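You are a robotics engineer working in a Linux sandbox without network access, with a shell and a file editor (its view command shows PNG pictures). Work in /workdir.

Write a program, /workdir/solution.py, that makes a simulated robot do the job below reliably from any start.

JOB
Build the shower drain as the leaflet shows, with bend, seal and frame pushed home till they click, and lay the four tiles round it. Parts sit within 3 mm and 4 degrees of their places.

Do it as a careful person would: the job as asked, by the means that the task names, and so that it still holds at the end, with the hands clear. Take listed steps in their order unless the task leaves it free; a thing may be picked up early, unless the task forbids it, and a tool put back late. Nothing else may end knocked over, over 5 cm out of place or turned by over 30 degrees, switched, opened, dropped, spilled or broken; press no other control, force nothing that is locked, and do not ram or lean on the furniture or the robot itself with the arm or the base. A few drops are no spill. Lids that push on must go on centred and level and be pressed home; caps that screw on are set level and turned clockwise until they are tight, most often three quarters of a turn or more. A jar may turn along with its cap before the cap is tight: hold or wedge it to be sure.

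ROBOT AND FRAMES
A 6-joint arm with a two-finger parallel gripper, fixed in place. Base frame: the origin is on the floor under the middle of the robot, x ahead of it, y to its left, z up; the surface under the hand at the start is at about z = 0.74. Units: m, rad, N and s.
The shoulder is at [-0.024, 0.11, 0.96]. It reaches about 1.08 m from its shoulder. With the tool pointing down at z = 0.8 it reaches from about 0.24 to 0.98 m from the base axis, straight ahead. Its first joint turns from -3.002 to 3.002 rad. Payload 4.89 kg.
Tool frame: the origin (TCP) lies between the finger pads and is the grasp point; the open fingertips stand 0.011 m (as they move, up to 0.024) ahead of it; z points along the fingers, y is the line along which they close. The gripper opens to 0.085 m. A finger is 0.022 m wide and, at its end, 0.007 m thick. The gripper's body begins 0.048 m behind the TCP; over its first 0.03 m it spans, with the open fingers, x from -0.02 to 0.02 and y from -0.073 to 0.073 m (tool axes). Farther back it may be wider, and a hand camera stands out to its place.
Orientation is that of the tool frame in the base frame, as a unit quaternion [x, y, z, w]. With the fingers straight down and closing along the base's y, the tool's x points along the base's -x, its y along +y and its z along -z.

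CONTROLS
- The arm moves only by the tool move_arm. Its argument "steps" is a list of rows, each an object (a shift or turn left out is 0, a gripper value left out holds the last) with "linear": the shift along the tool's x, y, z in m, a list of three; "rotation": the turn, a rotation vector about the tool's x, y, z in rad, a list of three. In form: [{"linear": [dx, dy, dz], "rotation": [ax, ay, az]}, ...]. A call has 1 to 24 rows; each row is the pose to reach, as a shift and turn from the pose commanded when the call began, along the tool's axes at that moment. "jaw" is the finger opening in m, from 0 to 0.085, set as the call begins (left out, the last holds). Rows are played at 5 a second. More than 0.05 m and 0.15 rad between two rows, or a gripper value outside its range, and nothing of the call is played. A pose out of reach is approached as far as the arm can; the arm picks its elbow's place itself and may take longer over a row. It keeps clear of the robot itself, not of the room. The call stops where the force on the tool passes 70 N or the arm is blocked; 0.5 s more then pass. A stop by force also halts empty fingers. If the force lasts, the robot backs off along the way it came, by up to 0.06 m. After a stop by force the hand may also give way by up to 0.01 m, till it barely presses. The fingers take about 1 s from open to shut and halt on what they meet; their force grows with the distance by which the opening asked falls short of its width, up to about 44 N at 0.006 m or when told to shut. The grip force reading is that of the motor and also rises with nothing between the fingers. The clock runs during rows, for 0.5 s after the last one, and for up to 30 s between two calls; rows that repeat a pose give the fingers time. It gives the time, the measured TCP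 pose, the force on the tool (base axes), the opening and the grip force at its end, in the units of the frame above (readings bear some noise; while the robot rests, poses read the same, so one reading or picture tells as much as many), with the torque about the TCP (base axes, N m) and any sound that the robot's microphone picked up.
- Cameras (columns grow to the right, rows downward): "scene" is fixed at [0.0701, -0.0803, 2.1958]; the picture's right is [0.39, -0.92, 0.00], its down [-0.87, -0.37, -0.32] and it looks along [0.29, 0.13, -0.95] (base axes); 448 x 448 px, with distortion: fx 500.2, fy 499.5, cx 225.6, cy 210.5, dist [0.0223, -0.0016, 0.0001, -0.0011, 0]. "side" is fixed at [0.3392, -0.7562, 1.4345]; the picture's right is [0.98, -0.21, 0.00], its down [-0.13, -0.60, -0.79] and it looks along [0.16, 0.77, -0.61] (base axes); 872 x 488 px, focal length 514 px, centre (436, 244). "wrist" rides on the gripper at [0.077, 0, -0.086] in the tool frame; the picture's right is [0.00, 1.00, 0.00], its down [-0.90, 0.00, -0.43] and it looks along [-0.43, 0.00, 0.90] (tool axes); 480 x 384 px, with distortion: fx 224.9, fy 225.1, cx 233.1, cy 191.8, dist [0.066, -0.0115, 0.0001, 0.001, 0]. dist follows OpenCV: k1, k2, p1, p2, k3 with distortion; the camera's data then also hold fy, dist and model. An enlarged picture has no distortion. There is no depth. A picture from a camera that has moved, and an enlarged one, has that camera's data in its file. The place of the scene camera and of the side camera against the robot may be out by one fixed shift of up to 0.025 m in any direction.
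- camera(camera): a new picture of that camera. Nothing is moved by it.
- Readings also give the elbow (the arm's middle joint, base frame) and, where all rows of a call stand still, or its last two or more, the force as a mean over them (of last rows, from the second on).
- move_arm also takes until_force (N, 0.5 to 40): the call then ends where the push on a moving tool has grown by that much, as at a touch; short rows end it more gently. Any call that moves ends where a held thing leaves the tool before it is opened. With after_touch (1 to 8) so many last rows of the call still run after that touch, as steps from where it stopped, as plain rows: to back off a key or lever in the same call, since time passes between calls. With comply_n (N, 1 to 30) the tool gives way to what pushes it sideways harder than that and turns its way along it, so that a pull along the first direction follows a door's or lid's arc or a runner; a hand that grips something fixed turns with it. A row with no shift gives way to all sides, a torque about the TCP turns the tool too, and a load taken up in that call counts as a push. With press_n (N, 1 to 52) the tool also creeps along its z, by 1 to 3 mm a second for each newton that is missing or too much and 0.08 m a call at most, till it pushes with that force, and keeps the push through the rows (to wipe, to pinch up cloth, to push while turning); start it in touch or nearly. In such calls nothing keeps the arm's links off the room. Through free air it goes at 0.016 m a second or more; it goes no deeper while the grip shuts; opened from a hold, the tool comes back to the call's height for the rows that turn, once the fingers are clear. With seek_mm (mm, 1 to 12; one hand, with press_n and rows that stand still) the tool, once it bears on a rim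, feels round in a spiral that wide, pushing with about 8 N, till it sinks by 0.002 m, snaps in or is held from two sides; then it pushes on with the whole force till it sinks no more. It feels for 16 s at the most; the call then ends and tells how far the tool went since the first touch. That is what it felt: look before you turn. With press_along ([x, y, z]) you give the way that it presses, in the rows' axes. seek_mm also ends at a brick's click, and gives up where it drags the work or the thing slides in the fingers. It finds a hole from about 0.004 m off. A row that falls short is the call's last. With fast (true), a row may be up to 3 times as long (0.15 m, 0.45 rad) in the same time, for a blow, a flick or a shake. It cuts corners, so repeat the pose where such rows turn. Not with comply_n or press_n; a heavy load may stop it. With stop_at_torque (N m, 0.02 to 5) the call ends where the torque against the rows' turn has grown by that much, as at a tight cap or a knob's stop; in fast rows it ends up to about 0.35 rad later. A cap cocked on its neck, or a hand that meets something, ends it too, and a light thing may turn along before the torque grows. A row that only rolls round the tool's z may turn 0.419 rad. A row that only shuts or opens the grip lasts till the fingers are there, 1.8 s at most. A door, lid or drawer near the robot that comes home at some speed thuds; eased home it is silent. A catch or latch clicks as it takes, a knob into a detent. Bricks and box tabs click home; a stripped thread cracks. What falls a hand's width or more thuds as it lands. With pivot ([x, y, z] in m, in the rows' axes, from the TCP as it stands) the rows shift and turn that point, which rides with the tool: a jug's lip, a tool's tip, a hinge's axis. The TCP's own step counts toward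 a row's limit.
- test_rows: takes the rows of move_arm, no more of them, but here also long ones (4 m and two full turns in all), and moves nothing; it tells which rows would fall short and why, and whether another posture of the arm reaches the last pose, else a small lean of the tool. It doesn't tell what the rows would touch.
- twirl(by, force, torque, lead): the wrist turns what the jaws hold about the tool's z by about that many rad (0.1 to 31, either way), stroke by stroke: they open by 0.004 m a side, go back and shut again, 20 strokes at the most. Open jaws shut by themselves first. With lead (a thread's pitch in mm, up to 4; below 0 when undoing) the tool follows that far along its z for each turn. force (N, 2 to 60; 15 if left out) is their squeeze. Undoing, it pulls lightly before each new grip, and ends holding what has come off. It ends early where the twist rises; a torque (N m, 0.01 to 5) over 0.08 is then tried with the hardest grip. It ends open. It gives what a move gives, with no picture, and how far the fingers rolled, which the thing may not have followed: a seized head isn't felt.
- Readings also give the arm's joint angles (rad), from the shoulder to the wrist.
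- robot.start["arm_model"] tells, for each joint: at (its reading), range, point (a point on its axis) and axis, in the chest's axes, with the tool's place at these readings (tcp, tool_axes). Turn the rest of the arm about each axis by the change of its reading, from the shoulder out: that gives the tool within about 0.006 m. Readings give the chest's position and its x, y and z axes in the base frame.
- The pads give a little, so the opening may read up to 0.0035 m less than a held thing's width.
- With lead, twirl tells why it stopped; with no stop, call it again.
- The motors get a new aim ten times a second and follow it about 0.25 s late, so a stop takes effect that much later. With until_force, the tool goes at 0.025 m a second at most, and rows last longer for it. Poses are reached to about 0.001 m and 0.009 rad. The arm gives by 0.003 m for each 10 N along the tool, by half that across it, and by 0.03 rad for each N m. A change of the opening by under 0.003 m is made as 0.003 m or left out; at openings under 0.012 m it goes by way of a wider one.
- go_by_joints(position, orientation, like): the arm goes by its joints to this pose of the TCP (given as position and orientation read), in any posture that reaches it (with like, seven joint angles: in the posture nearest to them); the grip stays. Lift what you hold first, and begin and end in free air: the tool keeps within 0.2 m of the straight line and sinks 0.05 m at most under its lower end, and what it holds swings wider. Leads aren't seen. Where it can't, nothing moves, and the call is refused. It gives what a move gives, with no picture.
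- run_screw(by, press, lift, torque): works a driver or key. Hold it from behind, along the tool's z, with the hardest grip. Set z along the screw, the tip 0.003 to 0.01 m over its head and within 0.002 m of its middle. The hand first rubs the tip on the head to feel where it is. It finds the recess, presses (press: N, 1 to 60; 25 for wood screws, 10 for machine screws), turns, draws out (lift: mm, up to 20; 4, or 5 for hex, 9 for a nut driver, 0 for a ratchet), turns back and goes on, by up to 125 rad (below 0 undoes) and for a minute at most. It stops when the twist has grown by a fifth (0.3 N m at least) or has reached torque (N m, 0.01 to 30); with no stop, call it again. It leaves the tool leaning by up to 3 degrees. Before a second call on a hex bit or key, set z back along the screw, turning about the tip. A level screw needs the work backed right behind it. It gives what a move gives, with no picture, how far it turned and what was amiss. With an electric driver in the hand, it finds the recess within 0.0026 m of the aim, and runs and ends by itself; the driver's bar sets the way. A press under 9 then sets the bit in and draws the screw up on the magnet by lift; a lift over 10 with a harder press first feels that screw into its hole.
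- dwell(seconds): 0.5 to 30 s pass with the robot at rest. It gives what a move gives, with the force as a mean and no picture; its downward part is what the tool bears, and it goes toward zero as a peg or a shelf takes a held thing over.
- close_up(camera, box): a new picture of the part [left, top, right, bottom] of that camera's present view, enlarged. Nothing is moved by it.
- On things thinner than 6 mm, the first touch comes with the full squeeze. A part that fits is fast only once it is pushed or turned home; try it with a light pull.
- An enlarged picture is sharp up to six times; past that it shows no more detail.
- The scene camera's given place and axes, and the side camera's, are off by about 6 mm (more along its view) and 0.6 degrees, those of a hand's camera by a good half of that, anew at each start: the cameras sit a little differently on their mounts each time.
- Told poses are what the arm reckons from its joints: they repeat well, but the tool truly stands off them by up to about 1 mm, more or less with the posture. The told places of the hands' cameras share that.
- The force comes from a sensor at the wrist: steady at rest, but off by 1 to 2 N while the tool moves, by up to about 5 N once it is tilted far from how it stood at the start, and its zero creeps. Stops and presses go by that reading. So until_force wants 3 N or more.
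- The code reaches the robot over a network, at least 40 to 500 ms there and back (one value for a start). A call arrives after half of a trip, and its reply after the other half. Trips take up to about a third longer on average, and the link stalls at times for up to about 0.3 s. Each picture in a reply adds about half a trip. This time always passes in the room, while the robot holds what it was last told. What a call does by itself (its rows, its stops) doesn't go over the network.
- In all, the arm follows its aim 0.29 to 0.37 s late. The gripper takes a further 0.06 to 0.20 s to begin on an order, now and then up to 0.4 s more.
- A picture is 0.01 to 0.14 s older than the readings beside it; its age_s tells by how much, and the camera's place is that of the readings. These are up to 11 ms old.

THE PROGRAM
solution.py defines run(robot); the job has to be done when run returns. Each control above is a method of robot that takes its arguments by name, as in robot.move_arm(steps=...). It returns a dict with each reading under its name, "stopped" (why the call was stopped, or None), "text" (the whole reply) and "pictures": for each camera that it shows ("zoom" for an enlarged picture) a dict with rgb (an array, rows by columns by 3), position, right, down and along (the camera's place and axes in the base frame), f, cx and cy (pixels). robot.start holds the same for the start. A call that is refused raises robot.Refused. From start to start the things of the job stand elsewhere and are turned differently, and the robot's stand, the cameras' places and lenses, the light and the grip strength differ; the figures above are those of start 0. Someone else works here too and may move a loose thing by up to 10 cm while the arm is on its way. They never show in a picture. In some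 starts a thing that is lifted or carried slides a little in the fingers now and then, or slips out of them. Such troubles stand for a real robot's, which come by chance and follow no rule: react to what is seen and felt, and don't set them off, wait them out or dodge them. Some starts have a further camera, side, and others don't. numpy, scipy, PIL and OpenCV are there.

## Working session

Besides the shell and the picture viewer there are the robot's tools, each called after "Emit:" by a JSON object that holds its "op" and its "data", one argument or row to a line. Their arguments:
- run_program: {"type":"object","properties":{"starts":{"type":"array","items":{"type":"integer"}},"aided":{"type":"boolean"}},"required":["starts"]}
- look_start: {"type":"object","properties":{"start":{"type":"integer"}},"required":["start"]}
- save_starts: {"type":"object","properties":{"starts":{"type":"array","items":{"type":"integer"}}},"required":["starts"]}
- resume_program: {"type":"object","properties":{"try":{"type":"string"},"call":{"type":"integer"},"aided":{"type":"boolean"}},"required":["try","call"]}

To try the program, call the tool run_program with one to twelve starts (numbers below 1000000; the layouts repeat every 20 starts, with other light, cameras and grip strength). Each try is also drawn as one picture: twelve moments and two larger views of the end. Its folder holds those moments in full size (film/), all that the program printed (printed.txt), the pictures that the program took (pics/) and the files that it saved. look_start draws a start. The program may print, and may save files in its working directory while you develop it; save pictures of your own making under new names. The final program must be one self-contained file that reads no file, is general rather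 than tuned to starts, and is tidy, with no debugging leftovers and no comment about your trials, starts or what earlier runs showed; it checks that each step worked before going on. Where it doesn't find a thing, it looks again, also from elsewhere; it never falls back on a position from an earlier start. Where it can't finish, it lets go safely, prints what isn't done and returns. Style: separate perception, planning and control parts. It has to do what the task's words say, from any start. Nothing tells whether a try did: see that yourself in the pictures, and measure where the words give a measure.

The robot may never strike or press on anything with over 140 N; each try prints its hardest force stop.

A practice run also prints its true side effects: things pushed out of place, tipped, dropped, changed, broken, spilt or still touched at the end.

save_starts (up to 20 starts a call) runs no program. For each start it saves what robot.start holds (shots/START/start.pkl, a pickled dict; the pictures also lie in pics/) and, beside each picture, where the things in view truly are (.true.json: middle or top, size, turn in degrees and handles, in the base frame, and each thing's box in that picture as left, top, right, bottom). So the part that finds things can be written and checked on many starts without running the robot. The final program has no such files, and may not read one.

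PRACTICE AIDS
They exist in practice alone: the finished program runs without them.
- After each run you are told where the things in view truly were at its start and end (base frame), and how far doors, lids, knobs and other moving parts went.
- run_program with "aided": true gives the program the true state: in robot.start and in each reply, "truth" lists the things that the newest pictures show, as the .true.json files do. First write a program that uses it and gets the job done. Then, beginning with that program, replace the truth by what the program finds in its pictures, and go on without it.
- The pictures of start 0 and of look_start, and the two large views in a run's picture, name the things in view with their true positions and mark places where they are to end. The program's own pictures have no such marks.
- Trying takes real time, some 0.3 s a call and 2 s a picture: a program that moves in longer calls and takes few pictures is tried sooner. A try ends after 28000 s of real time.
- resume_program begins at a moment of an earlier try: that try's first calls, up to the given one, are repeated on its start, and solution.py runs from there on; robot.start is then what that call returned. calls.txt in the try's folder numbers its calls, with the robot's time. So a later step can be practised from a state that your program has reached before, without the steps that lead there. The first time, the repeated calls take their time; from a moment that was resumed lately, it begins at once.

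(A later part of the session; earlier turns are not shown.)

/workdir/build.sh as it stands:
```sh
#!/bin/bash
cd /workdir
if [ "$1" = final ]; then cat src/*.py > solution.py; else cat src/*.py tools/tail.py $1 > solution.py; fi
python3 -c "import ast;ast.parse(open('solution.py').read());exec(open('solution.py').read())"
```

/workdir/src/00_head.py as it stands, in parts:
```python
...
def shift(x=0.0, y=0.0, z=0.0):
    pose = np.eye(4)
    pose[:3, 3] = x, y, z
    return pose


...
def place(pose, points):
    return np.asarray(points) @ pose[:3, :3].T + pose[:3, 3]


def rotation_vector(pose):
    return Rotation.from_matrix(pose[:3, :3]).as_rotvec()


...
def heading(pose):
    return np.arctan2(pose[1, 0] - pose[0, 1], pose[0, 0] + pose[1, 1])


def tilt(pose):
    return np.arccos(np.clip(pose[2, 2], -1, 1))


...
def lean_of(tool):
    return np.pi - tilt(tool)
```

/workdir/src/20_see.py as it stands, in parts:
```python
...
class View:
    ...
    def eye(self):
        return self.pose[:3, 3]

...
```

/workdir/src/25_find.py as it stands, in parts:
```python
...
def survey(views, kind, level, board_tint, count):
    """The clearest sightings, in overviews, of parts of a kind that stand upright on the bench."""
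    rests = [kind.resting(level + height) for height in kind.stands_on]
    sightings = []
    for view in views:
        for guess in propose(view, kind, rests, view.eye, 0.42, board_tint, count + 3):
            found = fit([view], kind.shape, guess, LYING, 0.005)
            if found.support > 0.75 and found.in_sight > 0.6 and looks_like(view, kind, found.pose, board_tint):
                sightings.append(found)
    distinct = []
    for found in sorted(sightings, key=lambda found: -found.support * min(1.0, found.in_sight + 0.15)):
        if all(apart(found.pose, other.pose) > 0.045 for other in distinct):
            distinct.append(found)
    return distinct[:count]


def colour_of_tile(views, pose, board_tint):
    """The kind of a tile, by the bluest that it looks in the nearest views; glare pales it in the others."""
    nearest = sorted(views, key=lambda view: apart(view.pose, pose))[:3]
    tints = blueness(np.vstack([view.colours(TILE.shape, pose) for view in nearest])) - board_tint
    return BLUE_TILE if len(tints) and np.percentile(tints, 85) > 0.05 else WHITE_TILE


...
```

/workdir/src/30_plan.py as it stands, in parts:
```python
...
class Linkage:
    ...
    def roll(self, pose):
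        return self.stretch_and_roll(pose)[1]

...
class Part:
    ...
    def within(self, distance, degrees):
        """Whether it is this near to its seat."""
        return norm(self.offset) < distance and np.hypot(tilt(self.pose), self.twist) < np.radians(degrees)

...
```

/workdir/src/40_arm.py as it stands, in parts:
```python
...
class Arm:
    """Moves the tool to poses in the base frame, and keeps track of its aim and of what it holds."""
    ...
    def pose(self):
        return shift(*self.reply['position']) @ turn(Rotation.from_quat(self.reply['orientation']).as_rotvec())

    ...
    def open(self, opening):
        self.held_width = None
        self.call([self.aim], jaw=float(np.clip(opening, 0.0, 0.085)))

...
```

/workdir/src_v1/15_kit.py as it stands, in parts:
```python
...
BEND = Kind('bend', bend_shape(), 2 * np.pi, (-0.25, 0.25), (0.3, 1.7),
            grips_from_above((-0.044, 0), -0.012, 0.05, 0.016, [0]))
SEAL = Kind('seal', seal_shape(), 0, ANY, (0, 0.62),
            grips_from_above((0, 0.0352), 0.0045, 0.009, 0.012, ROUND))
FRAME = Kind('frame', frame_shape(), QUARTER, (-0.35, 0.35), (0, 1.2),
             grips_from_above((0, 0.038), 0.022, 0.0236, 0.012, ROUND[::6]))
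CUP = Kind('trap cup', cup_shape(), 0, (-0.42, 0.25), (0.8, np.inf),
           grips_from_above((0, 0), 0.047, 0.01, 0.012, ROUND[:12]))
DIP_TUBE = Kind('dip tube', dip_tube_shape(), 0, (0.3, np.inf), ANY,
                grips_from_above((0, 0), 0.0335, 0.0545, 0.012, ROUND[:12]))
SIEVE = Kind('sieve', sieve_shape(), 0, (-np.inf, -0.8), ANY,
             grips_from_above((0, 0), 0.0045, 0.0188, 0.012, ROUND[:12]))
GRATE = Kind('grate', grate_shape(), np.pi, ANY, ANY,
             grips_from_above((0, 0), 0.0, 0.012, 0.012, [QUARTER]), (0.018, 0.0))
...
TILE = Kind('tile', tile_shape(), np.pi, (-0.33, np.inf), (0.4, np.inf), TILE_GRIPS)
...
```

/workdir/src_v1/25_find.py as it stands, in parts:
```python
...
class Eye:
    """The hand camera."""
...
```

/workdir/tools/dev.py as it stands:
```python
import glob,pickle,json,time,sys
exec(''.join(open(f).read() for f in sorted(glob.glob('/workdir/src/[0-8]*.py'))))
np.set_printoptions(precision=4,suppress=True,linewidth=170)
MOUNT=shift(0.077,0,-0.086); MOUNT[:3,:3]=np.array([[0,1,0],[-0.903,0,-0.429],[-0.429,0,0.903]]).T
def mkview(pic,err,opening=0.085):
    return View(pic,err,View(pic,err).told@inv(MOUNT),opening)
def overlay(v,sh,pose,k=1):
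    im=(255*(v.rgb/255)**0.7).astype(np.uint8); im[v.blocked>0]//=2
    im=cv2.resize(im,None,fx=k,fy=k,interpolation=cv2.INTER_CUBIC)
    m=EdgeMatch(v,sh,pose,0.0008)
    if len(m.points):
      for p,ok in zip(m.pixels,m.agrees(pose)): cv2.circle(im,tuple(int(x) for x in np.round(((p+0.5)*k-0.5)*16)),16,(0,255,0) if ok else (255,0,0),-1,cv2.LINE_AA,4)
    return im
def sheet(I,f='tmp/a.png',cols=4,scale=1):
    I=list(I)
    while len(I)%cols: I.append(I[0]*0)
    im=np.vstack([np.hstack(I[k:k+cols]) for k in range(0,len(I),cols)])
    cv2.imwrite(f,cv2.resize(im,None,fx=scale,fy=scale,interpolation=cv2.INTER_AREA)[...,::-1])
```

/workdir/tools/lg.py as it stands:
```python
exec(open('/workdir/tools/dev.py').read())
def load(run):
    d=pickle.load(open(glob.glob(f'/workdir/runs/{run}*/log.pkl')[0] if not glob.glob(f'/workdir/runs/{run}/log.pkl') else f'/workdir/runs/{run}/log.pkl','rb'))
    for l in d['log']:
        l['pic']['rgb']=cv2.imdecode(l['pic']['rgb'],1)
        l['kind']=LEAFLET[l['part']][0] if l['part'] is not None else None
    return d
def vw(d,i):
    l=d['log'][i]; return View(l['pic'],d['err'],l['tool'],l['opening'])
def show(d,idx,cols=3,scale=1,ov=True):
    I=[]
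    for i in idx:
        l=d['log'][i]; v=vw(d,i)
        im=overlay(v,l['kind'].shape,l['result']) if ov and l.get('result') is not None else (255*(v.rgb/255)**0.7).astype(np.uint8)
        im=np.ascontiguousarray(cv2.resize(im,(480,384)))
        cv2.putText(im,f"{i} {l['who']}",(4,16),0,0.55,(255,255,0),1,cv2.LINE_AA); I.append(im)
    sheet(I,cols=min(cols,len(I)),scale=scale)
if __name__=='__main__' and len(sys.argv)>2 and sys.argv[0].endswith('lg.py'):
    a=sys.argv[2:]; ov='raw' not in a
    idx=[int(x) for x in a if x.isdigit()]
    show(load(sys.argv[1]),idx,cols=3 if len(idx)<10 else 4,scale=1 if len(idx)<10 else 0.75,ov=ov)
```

```bash
cd /workdir && cat > tools/tail.py <<'EOF'


# ---------------------------------------------------------------- development logging only
import pickle, sys, time, functools, traceback
LOG = []; STATE = {}; _LINES = []; _print = print; IDENT = []
def print(*a): _LINES.append(' '.join(map(str, a)))
def _fmt(p):
    return 'None' if p is None else '(%.1f %.1f %.1f h%.1f t%.1f)' % (*(p[:3, 3] * 1000), np.degrees(heading(p)), np.degrees(tilt(p)))
def _t(): return '%6.1f' % STATE['arm'].reply['t']
def _truth(kind):
    out = []
    for t in STATE.get('truth') or []:
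        if all(w in t['name'] for w in kind.name.split()) and 'rest' not in t['name']:
            out.append((t['centre'], t['yaw'], t['tilt']))
    return out or ''
class _Robot:
    def __init__(s, r): s.r = r; s.start = r.start; s.Refused = r.Refused; s.n = 0
    def __getattr__(s, n):
        f = getattr(s.r, n)
        def g(**k):
            s.n += 1
            r = f(**k)
            if r.get('pictures'): STATE['truth'] = r.get('truth')
            if n == 'move_arm' and (r['stopped'] or r.get('heard') or 'press_n' in k or norm(r['ft_force']) > 12):
                print('%6.1f   #%d %s %s F%s w%.1f/%.0f %s %s' % (r['t'], s.n, sys._getframe(3).f_code.co_name, r['position'], r['ft_force'], r['opening'] * 1000, r['grip_force'], r.get('heard') or '', (r['stopped'] or '').replace('the force on the tool changed by as much as was asked', 'touch').split(';')[0][11:]))
            elif r.get('heard'): print('heard in', n, r['heard'])
            return r
        return g
_view = Eye.view
def _view2(self, reply, name):
    STATE['arm'] = self.arm
    f = STATE.get('job'); who = [sys._getframe(k).f_code.co_name for k in (2, 3)]
    LOG.append(dict(pic=dict(reply['pictures'][name]), tool=self.arm.pose, opening=self.arm.opening, who=who[who[0] in ('look_at', 'look_from')], truth=STATE.get('truth'), t=self.arm.reply['t'], n=self.robot.n,
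                    part=STATE.get('part'), held=f.held.kind.name if f and f.held else None, hold=f.hold if f else None,
                    poses=[p.pose for p in f.bench.parts] if f and f.bench else None, done=[p.done for p in f.bench.parts] if f and f.bench else None))
    v = _view(self, reply, name); v.index = len(LOG) - 1
    return v
Eye.view = _view2
_fit = fit
def fit(*a, **k):
    r = _fit(*a, **k); STATE.setdefault('fits', []).append(round(float(r.support), 2)); return r
def _wrap(name):
    f = getattr(Fitter, name)
    def g(self, *a, **k):
        STATE['job'] = self; STATE['fits'] = []
        part = a[0] if a and isinstance(a[0], Part) else self.held
        if part: STATE['part'] = self.bench.parts.index(part)
        hold = self.hold; r = 'raised'; caller = sys._getframe(1).f_code.co_name; c0 = time.process_time()
        try:
            r = f(self, *a, **k); return r
        finally:
            head = '%s #%d p%d %s %s' % (_t(), self.eye.robot.n, len(LOG) - 1, caller if name == 'identify' else name, part.kind.name if part else '')
            fits = sorted(STATE['fits'])[::-1][:3]
            if name == 'check_hold':
                c = part.kind.middle; d = inv(self.hold) @ hold
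                print(head, 'moved', np.round((place(inv(self.hold), c) - place(inv(hold), c)) * 1000, 1), np.round(np.degrees(rotation_vector(d)), 1), fits, 'w%.1f' % (self.arm.opening * 1000), np.round(place(self.arm.pose @ inv(self.hold), c), 4), _truth(part.kind))
                LOG[-1]['result'] = self.arm.pose @ inv(self.hold)
            elif name == 'identify':
                if isinstance(r, Sighting):
                    p = Part(part.kind, part.seat, r.pose)
                    for v in a[1]: LOG[v.index]['result'] = r.pose
                    where = 'OFF %s tw%.1f t%.1f' % (np.round(p.offset * 1000, 1), np.degrees(p.twist), np.degrees(tilt(r.pose))) if p.within(0.03, 999) else _fmt(shift(*p.middle - r.pose[:3, 3]) @ r.pose)
                    print(head, '%.2f' % r.support, where, fits, _truth(part.kind))
                else: print(head, 'NONE', fits, _truth(part.kind))
            elif name == 'measure_board':
                print(head, r, _fmt(self.bench.board) if self.bench else None, np.round(self.eye.mount_error * 1000, 1))
            elif name == 'take_stock':
                print(head, ' '.join(p.kind.name + _fmt(p.pose) for p in self.bench.parts if not p.done))
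            elif name == 'grasp':
                print(head, r or '', 'fits' if a[1].fits else 'NOFIT', 'cost %.2f lean %.0f roll %.2f w%.1f' % (a[1].cost, np.degrees(lean_of(a[1].tool)), self.linkage.roll(a[1].tool), self.arm.opening * 1000))
            elif name == 'drag':
                print(head, r or '', np.round((a[1] - a[0])[:2, 3] * 1000, 1))
            elif name == 'set_aside':
                print(head, r or '', _fmt(part.pose), part.lost)
            elif time.process_time() - c0 > 15: print(head, 'cpu %.0f' % (time.process_time() - c0))
    setattr(Fitter, name, g)
for _n in 'measure_board take_stock locate identify check_hold set_aside grasp drag'.split(): _wrap(_n)
_bear = Arm.bear
def _bear2(self, force):
    r = _bear(self, force); print('       bear %.1f' % r); return r
Arm.bear = _bear2
_run = run
def run(robot):
    t0 = time.time()
    try:
        _run(_Robot(robot))
    except Exception:
        print(traceback.format_exc()); _print('EXCEPTION')
    finally:
        f = STATE.get('job')
        _print(_LINES[-1][-200:])
        for l in LOG: l['pic']['rgb'] = cv2.imencode('.png', np.asarray(l['pic']['rgb']))[1]
        pickle.dump(dict(log=LOG, err=f.eye.mount_error, board=f.bench.board if f.bench else None, tint=f.bench.tint if f.bench else None,
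                         start={k: robot.start[k] for k in ('arm_model', 'chest position')}), open('log.pkl', 'wb'))
        print('real %.0f s cpu %.0f s' % (time.time() - t0, time.process_time()))
        open('log.txt', 'w').write('\n'.join(_LINES) + '\n')
EOF
bash build.sh && cat tmp/t3.py | head -40; nproc; cat tmp/t11.py | head -30
```

```text
exec(open('tools/lg.py').read())
I=[]
for run,idx in (('011_start7',[23,24]),('011_start6',[23,36,37]),('011_start1',[22])):
    d=load(run)
    for i in idx:
        v=vw(d,i); im=np.ascontiguousarray((255*np.clip(v.rgb/170,0,1)**0.55).astype(np.uint8))
        cv2.putText(im,f"{run[4:]} {i} {d['log'][i]['who']}",(4,16),0,0.55,(255,0,0),1,cv2.LINE_AA); I.append(im)
sheet(I,cols=3)
2
exec(open('tools/lg.py').read())
D=[load(r) for r in ['010_start0']+[f'011_start{s}' for s in range(1,9)]]
V=[]
for d in D:
    for i,l in enumerate(d['log']):
        if l['kind'] is FRAME and l.get('result') is not None: V.append([vw(d,i),l['result'],l['who']])
def mk(p):
    fr,fz,br,bz,top,bot,lr,lz=p
    shape = Shape(3, 0.6)
    shape.lathe((lr, lz), (30, 0), (32, 2), (32, 30), (fr, 30), (fr, fz), (br+max(fz-bz,0), fz), (br, min(bz,fz)))
    shape.box((-bot, bot), (-bot, bot), (30, fz-.1), bore=40)
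    for side in (-1, 1):
        shape.box((side * 47.5, side * top), (-top, top), (30, 40)); shape.box((-top, top), (side * 47.5, side * top), (30, 40))
    shape.rectangle(-top, top, -top, top, 40); shape.rectangle(-bot, bot, -bot, bot, 30)
    shape.circles((fr, fz), (br, min(bz,fz)), (lr, lz))
    return shape
def score(p,upd=False):
    sh=mk(p); S=[]; Q=[]
    for e in V:
        f=fit([e[0]],sh,e[1],LOOSE*0.3,0.0015); m=EdgeMatch(e[0],sh,f.pose,0.001)
        S.append(np.average(np.exp(-(m.misses(f.pose)/m.scale/0.0004)**2),weights=m.weights)); Q.append(f.support)
        if upd: e[1]=f.pose
    if upd: print(np.round(p,2),round(np.mean(S),3),{w:np.round(sorted(q for q,e in zip(Q,V) if e[2]==w)[:4],2).tolist() for w in ('look_closely','check_hold','inspect')})
    return np.mean(S)
p=np.array([42.4,33,28,31,49.8,50,28,0.]); score(p,True)
for q in ([42.8,32,28,32,49.8,50,28,0.],[43,31.5,28,31.5,49.8,50,28,0.],[43,32,28,32,50,50,28,0.]): print(q,score(np.array(q)))
p=np.array([42.8,32,28,32,49.8,50,28,0.]); best=score(p,True)
for step in (0.4,0.2):
    for j in range(8):
        for sg in (1,-1):
```

```bash
cd /workdir && cat > tmp/s1.py <<'EOF'
exec(open('tools/lg.py').read())
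def truth(s):
    T={}
    for f in glob.glob(f'shots/{s}/pics/*.true.json'):
        j=json.load(open(f)); j=j if isinstance(j,list) else j['things']
        for t in j: T[t['name']+str(t.get('centre'))]=t
    return list(T.values())
for s in map(int,sys.argv[1:]):
    d=load(f'011_start{s}')
    V=[vw(d,i) for i,l in enumerate(d['log']) if l['who']=='overview' and l['poses'] is not None][:7]
    lev=d['board'][2,3]-.082; T=truth(s); t0=time.time(); out=[]
    for kind,n in ((BEND,1),(SEAL,1),(FRAME,1),(CUP,1),(DIP_TUBE,1),(SIEVE,1),(GRATE,1),(TILE,4)):
        S=survey(V,kind,lev,d['tint'],n+1)
        o=[]
        for f in S:
            m=place(f.pose,kind.middle); t=min((t for t in T if 'centre' in t and 'rest' not in t['name']),key=lambda t:norm(np.array(t['centre'][:2])-m[:2]))
            ok=kind.name.split()[-1] in t['name'] and norm(np.array(t['centre'][:2])-m[:2])<0.015
            c=''
            if kind is TILE and ok: c='' if colour_of_tile(V,f.pose,d['tint']).name.split()[0] in t['name'] else 'COL'
            o.append('%.2f%s%s'%(f.support,'' if ok else 'X',c))
        out.append(kind.name[-5:]+':'+','.join(o))
    print(s,'%.0fs'%(time.time()-t0),*out)
EOF
(python3 tmp/s1.py 1 2 3 4 > tmp/o1 2>&1 &  python3 tmp/s1.py 5 6 7 8 > tmp/o2 2>&1; wait); cat tmp/o1 tmp/o2
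```

```text
1 29s bend:0.95 seal:0.97 frame:0.83 p cup:0.95  tube:0.90 sieve:0.96 grate:1.00 tile:1.00,1.00,1.00,0.89
2 29s bend:0.89 seal:0.97 frame:0.88 p cup:0.93  tube:0.93 sieve:0.95 grate:1.00 tile:1.00,1.00,0.91,0.78
3 30s bend:0.81 seal:0.97 frame:0.79 p cup:0.97  tube:0.91 sieve:0.96 grate:1.00 tile:1.00,0.99,0.98
4 29s bend:0.96 seal:0.97 frame:0.84 p cup:0.99  tube:0.94 sieve:0.95 grate:1.00 tile:1.00,1.00,1.00,0.93
5 30s bend:0.93 seal:0.97 frame:0.93 p cup:0.96  tube:0.96 sieve:0.96 grate:1.00 tile:1.00,1.00,1.00,0.96
6 29s bend:0.93 seal:0.97 frame:0.85 p cup:0.99  tube:0.87 sieve:0.93 grate:1.00 tile:1.00,1.00,0.99,0.94
7 29s bend:0.84 seal:0.97 frame:0.82 p cup:0.96  tube:0.88 sieve:0.90 grate:1.00 tile:1.00,1.00,0.95,0.86
8 29s bend:0.90 seal:0.97 frame:0.78 p cup:0.99  tube:0.94 sieve:0.94 grate:1.00 tile:1.00,1.00,0.99,0.86
```

```bash
cd /workdir && sed -i 's/if found.support > 0.75 and found.in_sight > 0.6/if found.support > 0.72 and found.in_sight > 0.6/' src/25_find.py && bash build.sh
```

```text
(no output)
```

Emit:
{"op": "run_program", "data": {
  "starts": [2,5,7],
  "aided": true
}}

```text
start 2: the program ran to its end; ended at 572 s after 352 calls; force stops 0; side effects: none; picture: runs/013_start2/film.png
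truly, at the start (base frame, m): trap cup middle [0.786, -0.48, 0.772], turned 78.0 degrees; dip tube middle [0.466, -0.215, 0.761], turned 133.0 degrees; hair sieve middle [0.75, -0.269, 0.746], turned -163.0 degrees; drain grate middle [0.504, -0.393, 0.76], turned -70.0 degrees; blue floor tile middle [0.595, 0.444, 0.745], turned -8.0 degrees; white floor tile middle [0.528, 0.246, 0.745], turned 20.0 degrees; blue floor tile middle [0.736, 0.26, 0.745], turned 113.0 degrees; white floor tile middle [0.584, 0.361, 0.745], turned -3.0 degrees; waste bend middle [0.634, 0.541, 0.765], turned 48.0 degrees; lip seal middle [0.5, 0.104, 0.746], turned -16.0 degrees; drain frame middle [0.525, -0.044, 0.76], turned 105.0 degrees
truly, at the end (base frame, m): trap cup middle [0.78, 0.026, 0.793], turned 110.0 degrees; dip tube middle [0.78, 0.027, 0.792], turned 164.0 degrees; hair sieve middle [0.78, 0.027, 0.819], turned -131.0 degrees; drain grate middle [0.781, 0.026, 0.83], turned -89.0 degrees; blue floor tile middle [0.859, 0.0, 0.827], turned -90.0 degrees; white floor tile middle [0.807, 0.106, 0.827], turned 0.0 degrees; blue floor tile middle [0.701, 0.053, 0.827], turned 90.0 degrees; white floor tile middle [0.754, -0.052, 0.827], turned 0.0 degrees; waste bend middle [0.798, -0.149, 0.776], turned 176.0 degrees; lip seal middle [0.78, 0.027, 0.816], turned -30.0 degrees; drain frame middle [0.78, 0.027, 0.812], turned 91.0 degrees; shower drain leaflet middle [1.031, 0.031, 0.873], turned -90.0 degrees
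truly, parts that move: panel lift winch crank turns from 0 (shut) to 4320 (open) degrees: -0 at the start, -0 to -0 on the way, -0 at the end
The drain is built and the tiles are laid.

start 5: the program ran to its end; ended at 895 s after 481 calls; force stops 0; side effects: none; picture: runs/013_start5/film.png
truly, at the start (base frame, m): trap cup middle [0.269, -0.207, 0.772], turned -147.0 degrees; dip tube middle [0.527, -0.363, 0.761], turned -80.0 degrees; hair sieve middle [0.743, -0.181, 0.746], turned -48.0 degrees; drain grate middle [0.401, -0.383, 0.76], turned -95.0 degrees; blue floor tile middle [0.503, 0.499, 0.745], turned -6.0 degrees; white floor tile middle [0.574, 0.249, 0.745], turned -2.0 degrees; blue floor tile middle [0.399, 0.236, 0.745], turned -100.0 degrees; white floor tile middle [0.638, 0.366, 0.745], turned 36.0 degrees; waste bend middle [0.515, 0.641, 0.765], turned 39.0 degrees; lip seal middle [0.394, 0.002, 0.746], turned -31.0 degrees; drain frame middle [0.512, -0.212, 0.76], turned -108.0 degrees; shower drain leaflet middle [0.885, 0.105, 0.873], turned -92.0 degrees
truly, at the end (base frame, m): trap cup middle [0.63, 0.077, 0.793], turned -78.0 degrees; dip tube middle [0.63, 0.077, 0.792], turned -38.0 degrees; hair sieve middle [0.629, 0.077, 0.819], turned -32.0 degrees; drain grate middle [0.631, 0.076, 0.83], turned -92.0 degrees; blue floor tile middle [0.708, 0.05, 0.827], turned -91.0 degrees; white floor tile middle [0.603, -0.002, 0.827], turned 0.0 degrees; blue floor tile middle [0.551, 0.104, 0.827], turned -90.0 degrees; white floor tile middle [0.656, 0.156, 0.827], turned 0.0 degrees; waste bend middle [0.647, -0.099, 0.776], turned 177.0 degrees; lip seal middle [0.63, 0.077, 0.816], turned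 -8.0 degrees; drain frame middle [0.63, 0.077, 0.812], turned -92.0 degrees; shower drain leaflet middle [0.885, 0.105, 0.873], turned -92.0 degrees
truly, parts that move: panel lift winch crank turns from 0 (shut) to 4320 (open) degrees: -0 at the start, -0 to -0 on the way, -0 at the end
The drain is built and the tiles are laid.

start 7: the program ran to its end; ended at 718 s after 411 calls; force stops 0; side effects: none; picture: runs/013_start7/film.png
truly, at the start (base frame, m): trap cup middle [0.777, -0.375, 0.772], turned -71.0 degrees; dip tube middle [0.84, -0.106, 0.761], turned -142.0 degrees; hair sieve middle [0.728, -0.205, 0.746], turned 49.0 degrees; drain grate middle [0.577, -0.376, 0.76], turned -114.0 degrees; blue floor tile middle [0.512, 0.598, 0.745], turned -82.0 degrees; white floor tile middle [0.546, 0.175, 0.745], turned -133.0 degrees; blue floor tile middle [0.855, 0.496, 0.745], turned -177.0 degrees; white floor tile middle [0.624, 0.431, 0.745], turned 3.0 degrees; waste bend middle [0.63, 0.599, 0.765], turned 56.0 degrees; lip seal middle [0.577, -0.05, 0.746], turned 171.0 degrees; drain frame middle [0.572, -0.199, 0.76], turned -109.0 degrees
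truly, at the end (base frame, m): trap cup middle [0.78, 0.077, 0.793], turned -46.0 degrees; dip tube middle [0.78, 0.078, 0.792], turned -125.0 degrees; hair sieve middle [0.781, 0.077, 0.819], turned 79.0 degrees; drain grate middle [0.781, 0.077, 0.83], turned -91.0 degrees; blue floor tile middle [0.859, 0.05, 0.827], turned -90.0 degrees; white floor tile middle [0.754, -0.001, 0.827], turned 180.0 degrees; blue floor tile middle [0.701, 0.102, 0.827], turned 90.0 degrees; white floor tile middle [0.806, 0.155, 0.827], turned -1.0 degrees; waste bend middle [0.798, -0.099, 0.776], turned 180.0 degrees; lip seal middle [0.78, 0.077, 0.816], turned 179.0 degrees; drain frame middle [0.78, 0.077, 0.812], turned -91.0 degrees; shower drain leaflet middle [1.04, 0.101, 0.873], turned -96.0 degrees
truly, parts that move: panel lift winch crank turns from 0 (shut) to 4320 (open) degrees: -0 at the start, -0 to -0 on the way, -0 at the end
The drain is built and the tiles are laid.
```

```bash
cd /workdir && cp -r src src_v2a && cut -c1-200 runs/013_start5/log.txt | grep -v 'touch$' | sed 's/\[(\[.*//'
```

```text
  41.9 #28 p13 measure_board  True (629.2 77.0 823.0 h-90.0 t0.0) [ 0.5  0.6 -6.2  4.2  3.5  0.5]
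  59.8 #42 p20 take_stock  bend(495.1 626.0 766.0 h-96.0 t0.0) seal(393.3 1.6 741.0 h-2.5 t0.0) frame(511.0 -211.9 741.0 h71.7 t0.0) trap cup(268.0 -206.0 741.0 h1.2 t0.0) dip tube(526.5 -362.7 741.0 
  91.7 #46 p22 measure bend 0.92 (514.4 641.0 765.8 h-95.9 t0.4) [0.92] 
 100.6 #50 p22 grasp bend  fits cost 0.55 lean 0 roll 0.65 w49.9
 109.7 #55 p23 check_hold bend moved [-0.5  0.8 -0. ] [ 0.3  0.  -0.7] [0.88, 0.88, 0.87] w49.9 [ 0.6464 -0.1335  0.8806] 
 120.2 #59 p24 check_hold bend moved [ 0.  -0.1 -0. ] [ 0.  -0.  -0.1] [0.87, 0.86, 0.84] w49.9 [ 0.6472 -0.1339  0.7774] 
 132.3   #62 push_bend_home [0.6302, -0.0596, 0.7849] F[-0.8, -51.2, -4.6] w49.5/53 snap 
 141.3 #70 p26 measure bend 0.92 OFF [-0.4 -0.2  0.1] tw-0.2 t0.4 [0.92, 0.3] 
 144.8 #72 p27 look_closely seal 0.99 (392.9 1.4 747.0 h-5.2 t0.0) [0.99, 0.99] 
 153.8 #76 p27 grasp seal  fits cost 0.59 lean 0 roll 1.93 w9.4
 158.9 #80 p28 check_hold seal moved [0.2 0.9 0. ] [-0.2  0.  -0. ] [0.94] w9.0 [0.6281 0.0766 0.8673] 
 168.0 #88 p30 measure seal 0.97 OFF [0.4 0.3 1.7] tw0.0 t0.2 [0.97, 0.62] 
 179.6   #92 press_home [0.6291, 0.077, 0.8388] F[-13.0, 2.4, 50.3] w67.5/21 snap 
 182.0   #93 press_home [0.6291, 0.0755, 0.8394] F[0.3, -0.9, 1.6] w64.0/0  row 3: the held thing left the tool
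 187.5 #99 p32 measure seal 0.99 OFF [-0.2 -0.2 -0.2] tw0.0 t0.1 [0.99, 0.98] 
 191.2 #101 p33 look_closely frame 0.93 (511.2 -211.5 760.8 h71.5 t0.0) [0.93, 0.93] 
 199.0 #105 p33 grasp frame  fits cost 0.58 lean 0 roll 0.31 w23.8
 204.1 #109 p34 check_hold frame moved [ 0.5 -0.1 -0. ] [-0.2 -0.   0.5] [0.88] w23.8 [0.6293 0.0769 0.8686] 
 216.1 #118 p36 measure frame 0.82 OFF [-0.2  0.4  1.1] tw-2.1 t0.3 [0.82, 0.46] 
 225.0   #122 press_home [0.6287, 0.0775, 0.8416] F[-13.0, 1.9, 49.2] w66.3/20 snap 
 227.9   #123 press_home [0.6293, 0.0764, 0.8428] F[-0.8, -0.5, 3.6] w62.8/0  row 3: the held thing left the tool
 234.7 #130 p38 measure frame 0.83 OFF [-0.3 -0.2  0.2] tw-2.3 t0.1 [0.83, 0.83] 
 239.7 #132 p39 look_closely trap cup 0.96 (267.8 -206.3 773.5 h5.9 t0.0) [0.96, 0.96] 
 248.4 #136 p39 grasp trap cup  fits cost 0.01 lean 0 roll 0.05 w9.7
 254.4 #140 p40 check_hold trap cup moved [ 0.3 -0.3  0. ] [-0. -0. -0.] [0.94] w9.7 [0.6293 0.0764 0.8827] 
 268.0 #149 p42 measure trap cup 0.94 OFF [-0.3  0.3 -0.7] tw0.0 t0.8 [0.94, 0.93] 
 272.9 #151 p43 look_closely dip tube 0.99 (526.1 -362.7 762.0 h0.8 t0.0) [0.99, 0.99] 
 281.8 #155 p43 grasp dip tube  fits cost 0.01 lean 0 roll 0.12 w54.2
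 287.7 #159 p44 check_hold dip tube moved [-0.7 -0.2 -0. ] [-0.3 -0.   0. ] [0.99] w54.2 [0.629  0.0771 0.8703] 
 298.0 #167 p46 measure dip tube 0.95 OFF [ 0.   0.  -0.6] tw0.0 t0.1 [0.95, 0.35] 
 301.6 #169 p47 look_closely sieve 1.00 (741.9 -181.1 747.0 h0.0 t0.0) [1.0, 1.0] 
 310.1 #173 p47 grasp sieve  fits cost 0.01 lean 0 roll 0.45 w18.3
 315.4 #177 p48 check_hold sieve moved [-0.5  1.1  0. ] [ 0.2  0.  -0. ] [0.99] w18.3 [0.6285 0.0783 0.8671] 
 325.8 #185 p50 measure sieve 0.94 OFF [-0.  -0.7 -0.3] tw0.0 t0.3 [0.94, 0.93] 
 329.9 #187 p51 look_closely grate 0.93 (399.7 -383.4 761.5 h85.4 t0.0) [0.93, 0.92, 0.37] 
 337.7 #191 p51 grasp grate  fits cost 0.03 lean 0 roll 1.03 w12.1
 343.8 #195 p52 check_hold grate moved [-0.1 -0.3  0. ] [-0.  -0.   0.1] [0.96] w12.1 [0.6288 0.0774 0.8675] 
 357.7 #205 p54 measure grate 1.00 OFF [ 0.4  0.1 -0.1] tw-2.0 t0.2 [1.0, 0.98] 
 361.5 #207 p55 look_closely blue tile 0.97 (502.1 498.7 746.0 h173.9 t0.0) [0.97, 0.91] 
 369.9 #211 p55 grasp blue tile  fits cost 0.02 lean 0 roll -0.75 w49.9
 376.3 #215 p56 check_hold blue tile moved [-1.1 -1.3  1.1] [0.1 0.2 0. ] [0.94, 0.46] w49.9 [0.7199 0.0488 0.87  ] 
 398.4 #229 p58 measure blue tile 0.94 OFF [ 0.2  0.6 -0.6] tw-1.5 t0.8 [0.94, 0.93] 
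 402.3 #231 p59 look_closely blue tile 0.99 (397.6 235.5 746.0 h79.9 t0.0) [0.99, 0.71] 
 408.6 #234 p59 grasp blue tile raised fits cost 0.03 lean 0 roll 1.12 w62.4
blue tile: the fingers met something on their way down
 417.1 #238 p60 look_closely blue tile NONE [0.03] 
 421.0 #242 p62 measure blue tile NONE [0.03] 
 427.2 #248 p65 seek blue tile 0.85 (444.4 300.4 746.8 h80.3 t1.2) [0.85] 
 427.2 #248 p65 seek blue tile 0.85 (444.4 300.4 746.8 h80.3 t1.2) [0.85, 0.84, 0.76] 
 461.1 #252 p67 measure blue tile 0.98 (444.5 300.8 746.5 h80.4 t0.4) [0.98] 
 461.1 #252 p67 locate blue tile cpu 35
 468.7 #256 p67 grasp blue tile  fits cost 0.07 lean 0 roll -2.12 w49.9
 473.6 #260 p68 check_hold blue tile moved [-0.2 -0.4 -0. ] [0. 0. 0.] [1.0] w49.9 [0.5365 0.1035 0.8719] 
 495.4 #274 p70 measure blue tile 0.91 OFF [ 0.5 -0.8 -0.3] tw-0.1 t0.6 [0.91, 0.91] 
 499.1 #276 p71 look_closely white tile 1.00 (572.8 249.4 746.0 h177.7 t0.0) [1.0, 1.0, 0.68] 
 510.0 #280 p71 grasp white tile  NOFIT cost 3.17 lean 40 roll -0.32 w49.9
 523.6 #287 p71 set_aside white tile  (380.2 399.7 741.0 h-150.2 t0.0) False
 528.9 #291 p72 look_closely white tile 1.00 (379.8 400.1 746.0 h-150.4 t0.0) [1.0, 1.0] 
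 537.1 #295 p72 grasp white tile  fits cost 0.00 lean 0 roll -0.11 w49.9
 543.2 #299 p73 check_hold white tile moved [-0.   0.4  0. ] [-0.  -0.  -0.2] [0.97] w49.9 [ 0.602  -0.0151  0.8714] 
 564.8 #313 p75 measure white tile 0.74 OFF [-0.3 -0.   1.1] tw-0.3 t1.8 [0.74, 0.74] 
 569.9 #315 p76 look_closely white tile 0.94 (637.3 366.2 746.1 h35.7 t0.0) [0.94, 0.94] 
 578.2 #319 p76 grasp white tile  fits cost 0.01 lean 0 roll 0.25 w49.9
 583.1 #323 p77 check_hold white tile moved [-0.5 -0.1  0. ] [ 0. -0. -0.] [0.95] w49.9 [0.6563 0.1688 0.8709] 
 604.6 #337 p79 measure white tile NONE [0.85, 0.85] 
 610.5 #343 p82 seek white tile 0.68 OFF [ 0.2 -0.7 -0. ] tw-0.4 t0.4 [0.68, 0.46] 
 610.5 #343 p82 seek white tile 0.94 OFF [ 0.2 -0.7 -0.1] tw-0.3 t0.7 [0.94, 0.78, 0.73] 
 644.4 #347 p84 measure white tile NONE [0.89, 0.88] 
 646.6 #349 p85 seek white tile 0.95 OFF [ 0.2 -0.7  0. ] tw-0.2 t0.0 [0.95] 
 651.6 #353 p87 measure white tile NONE [0.88, 0.88] 
 653.8 #355 p88 seek white tile 1.00 OFF [ 0.2 -2.1 -0. ] tw-0.2 t0.0 [1.0, 0.5, 0.42] 
 658.9 #359 p90 measure white tile NONE [0.91, 0.91] 
 661.7 #361 p91 seek white tile NONE [0.51, 0.5] 
 665.0 #363 p92 seek white tile 0.71 (818.5 246.3 746.0 h87.8 t0.0) [0.71, 0.66, 0.63] 
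 670.0 #367 p94 measure white tile NONE [0.51] 
 673.3 #369 p95 seek white tile NONE [0.0] 
 676.4 #371 p96 seek white tile NONE [0.29] 
 680.7 #373 p97 seek white tile NONE [] 
 685.6 #375 p98 seek white tile NONE [] 
 690.5 #377 p99 seek white tile 0.57 (842.5 7.2 746.0 h76.1 t0.0) [0.57, 0.55, 0.51] 
 694.8 #379 p100 seek white tile 0.75 (554.9 -51.3 828.0 h0.0 t0.0) [0.75] 
 699.9 #383 p102 measure white tile NONE [0.27] 
 704.1 #385 p103 seek white tile NONE [0.46, 0.4, 0.38] 
 708.0 #387 p104 seek white tile NONE [] 
 711.8 #390 p105 seek white tile NONE [0.44] 
 718.5 #393 p106 seek white tile NONE [0.49, 0.49, 0.44] 
 721.5 #395 p107 seek white tile NONE [0.53, 0.5, 0.47] 
 726.6 #397 p108 seek white tile NONE [] 
 733.9 #400 p109 seek white tile NONE [0.38, 0.36, 0.34] 
 742.6 #404 p110 seek white tile 0.61 (287.7 -385.9 746.0 h-90.0 t180.0) [0.61, 0.45, 0.4] 
 748.6 #406 p111 seek white tile NONE [0.32, 0.19, 0.14] 
 753.6 #409 p112 seek white tile NONE [0.37, 0.37, 0.36] 
 761.3 #412 p113 seek white tile 0.56 (255.9 -334.4 746.0 h-178.7 t180.0) [0.56, 0.53, 0.5] 
 766.1 #416 p114 seek white tile NONE [] 
 770.4 #418 p115 seek white tile 0.57 (586.5 -583.9 746.0 h89.9 t0.0) [0.57, 0.53, 0.46] 
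 773.4 #420 p116 seek white tile 0.68 (899.1 -717.0 746.0 h0.1 t0.0) [0.68, 0.44, 0.41] 
 778.0 #424 p118 measure white tile NONE [0.53] 
 781.1 #426 p119 seek white tile NONE [0.46, 0.35, 0.26] 
 793.1 #430 p120 seek white tile 0.56 (471.2 687.1 746.0 h179.4 t180.0) [0.56, 0.51, 0.47] 
 803.6 #434 p121 seek white tile NONE [0.53, 0.5] 
 810.4 #439 p122 seek white tile NONE [] 
 815.1 #441 p123 seek white tile NONE [0.5, 0.48, 0.39] 
 818.0 #443 p124 seek white tile NONE [0.5, 0.46] 
 821.1 #445 p125 seek white tile NONE [0.45, 0.43] 
 832.3 #452 p128 seek white tile 0.81 OFF [ 0.5 -0.7  0.1] tw-0.5 t0.6 [0.81] 
 832.3 #452 p128 seek white tile 0.81 OFF [ 0.5 -0.7  0.1] tw-0.5 t0.6 [0.81, 0.81, 0.71] 
 866.3 #456 p130 measure white tile 0.98 OFF [ 0.5 -0.6  0.1] tw-0.4 t0.2 [0.98, 0.98] 
 866.3 #456 p130 locate white tile cpu 105
 871.4 #460 p132 measure bend 0.89 OFF [-0.5 -0.3 -0.1] tw-0.1 t0.5 [0.89, 0.89] 
 875.7 #464 p134 measure grate 1.00 OFF [ 0.6  0.7 -0. ] tw-2.1 t0.4 [1.0, 0.99] 
 880.4 #468 p136 measure blue tile 0.89 OFF [-0.3  0.7 -0. ] tw-1.0 t0.6 [0.89, 0.85] 
 884.3 #472 p138 measure blue tile 0.95 OFF [ 0.2 -1.1 -0.2] tw-0.1 t0.4 [0.95, 0.95] 
 888.8 #476 p140 measure white tile 0.96 OFF [-0.5 -0.6 -0.1] tw-0.4 t0.3 [0.96, 0.96] 
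 893.1 #480 p142 measure white tile 0.98 OFF [ 0.4 -0.6  0.2] tw-0.3 t0.2 [0.98, 0.98] 
The drain is built and the tiles are laid.
real 939 s cpu 201 s
```

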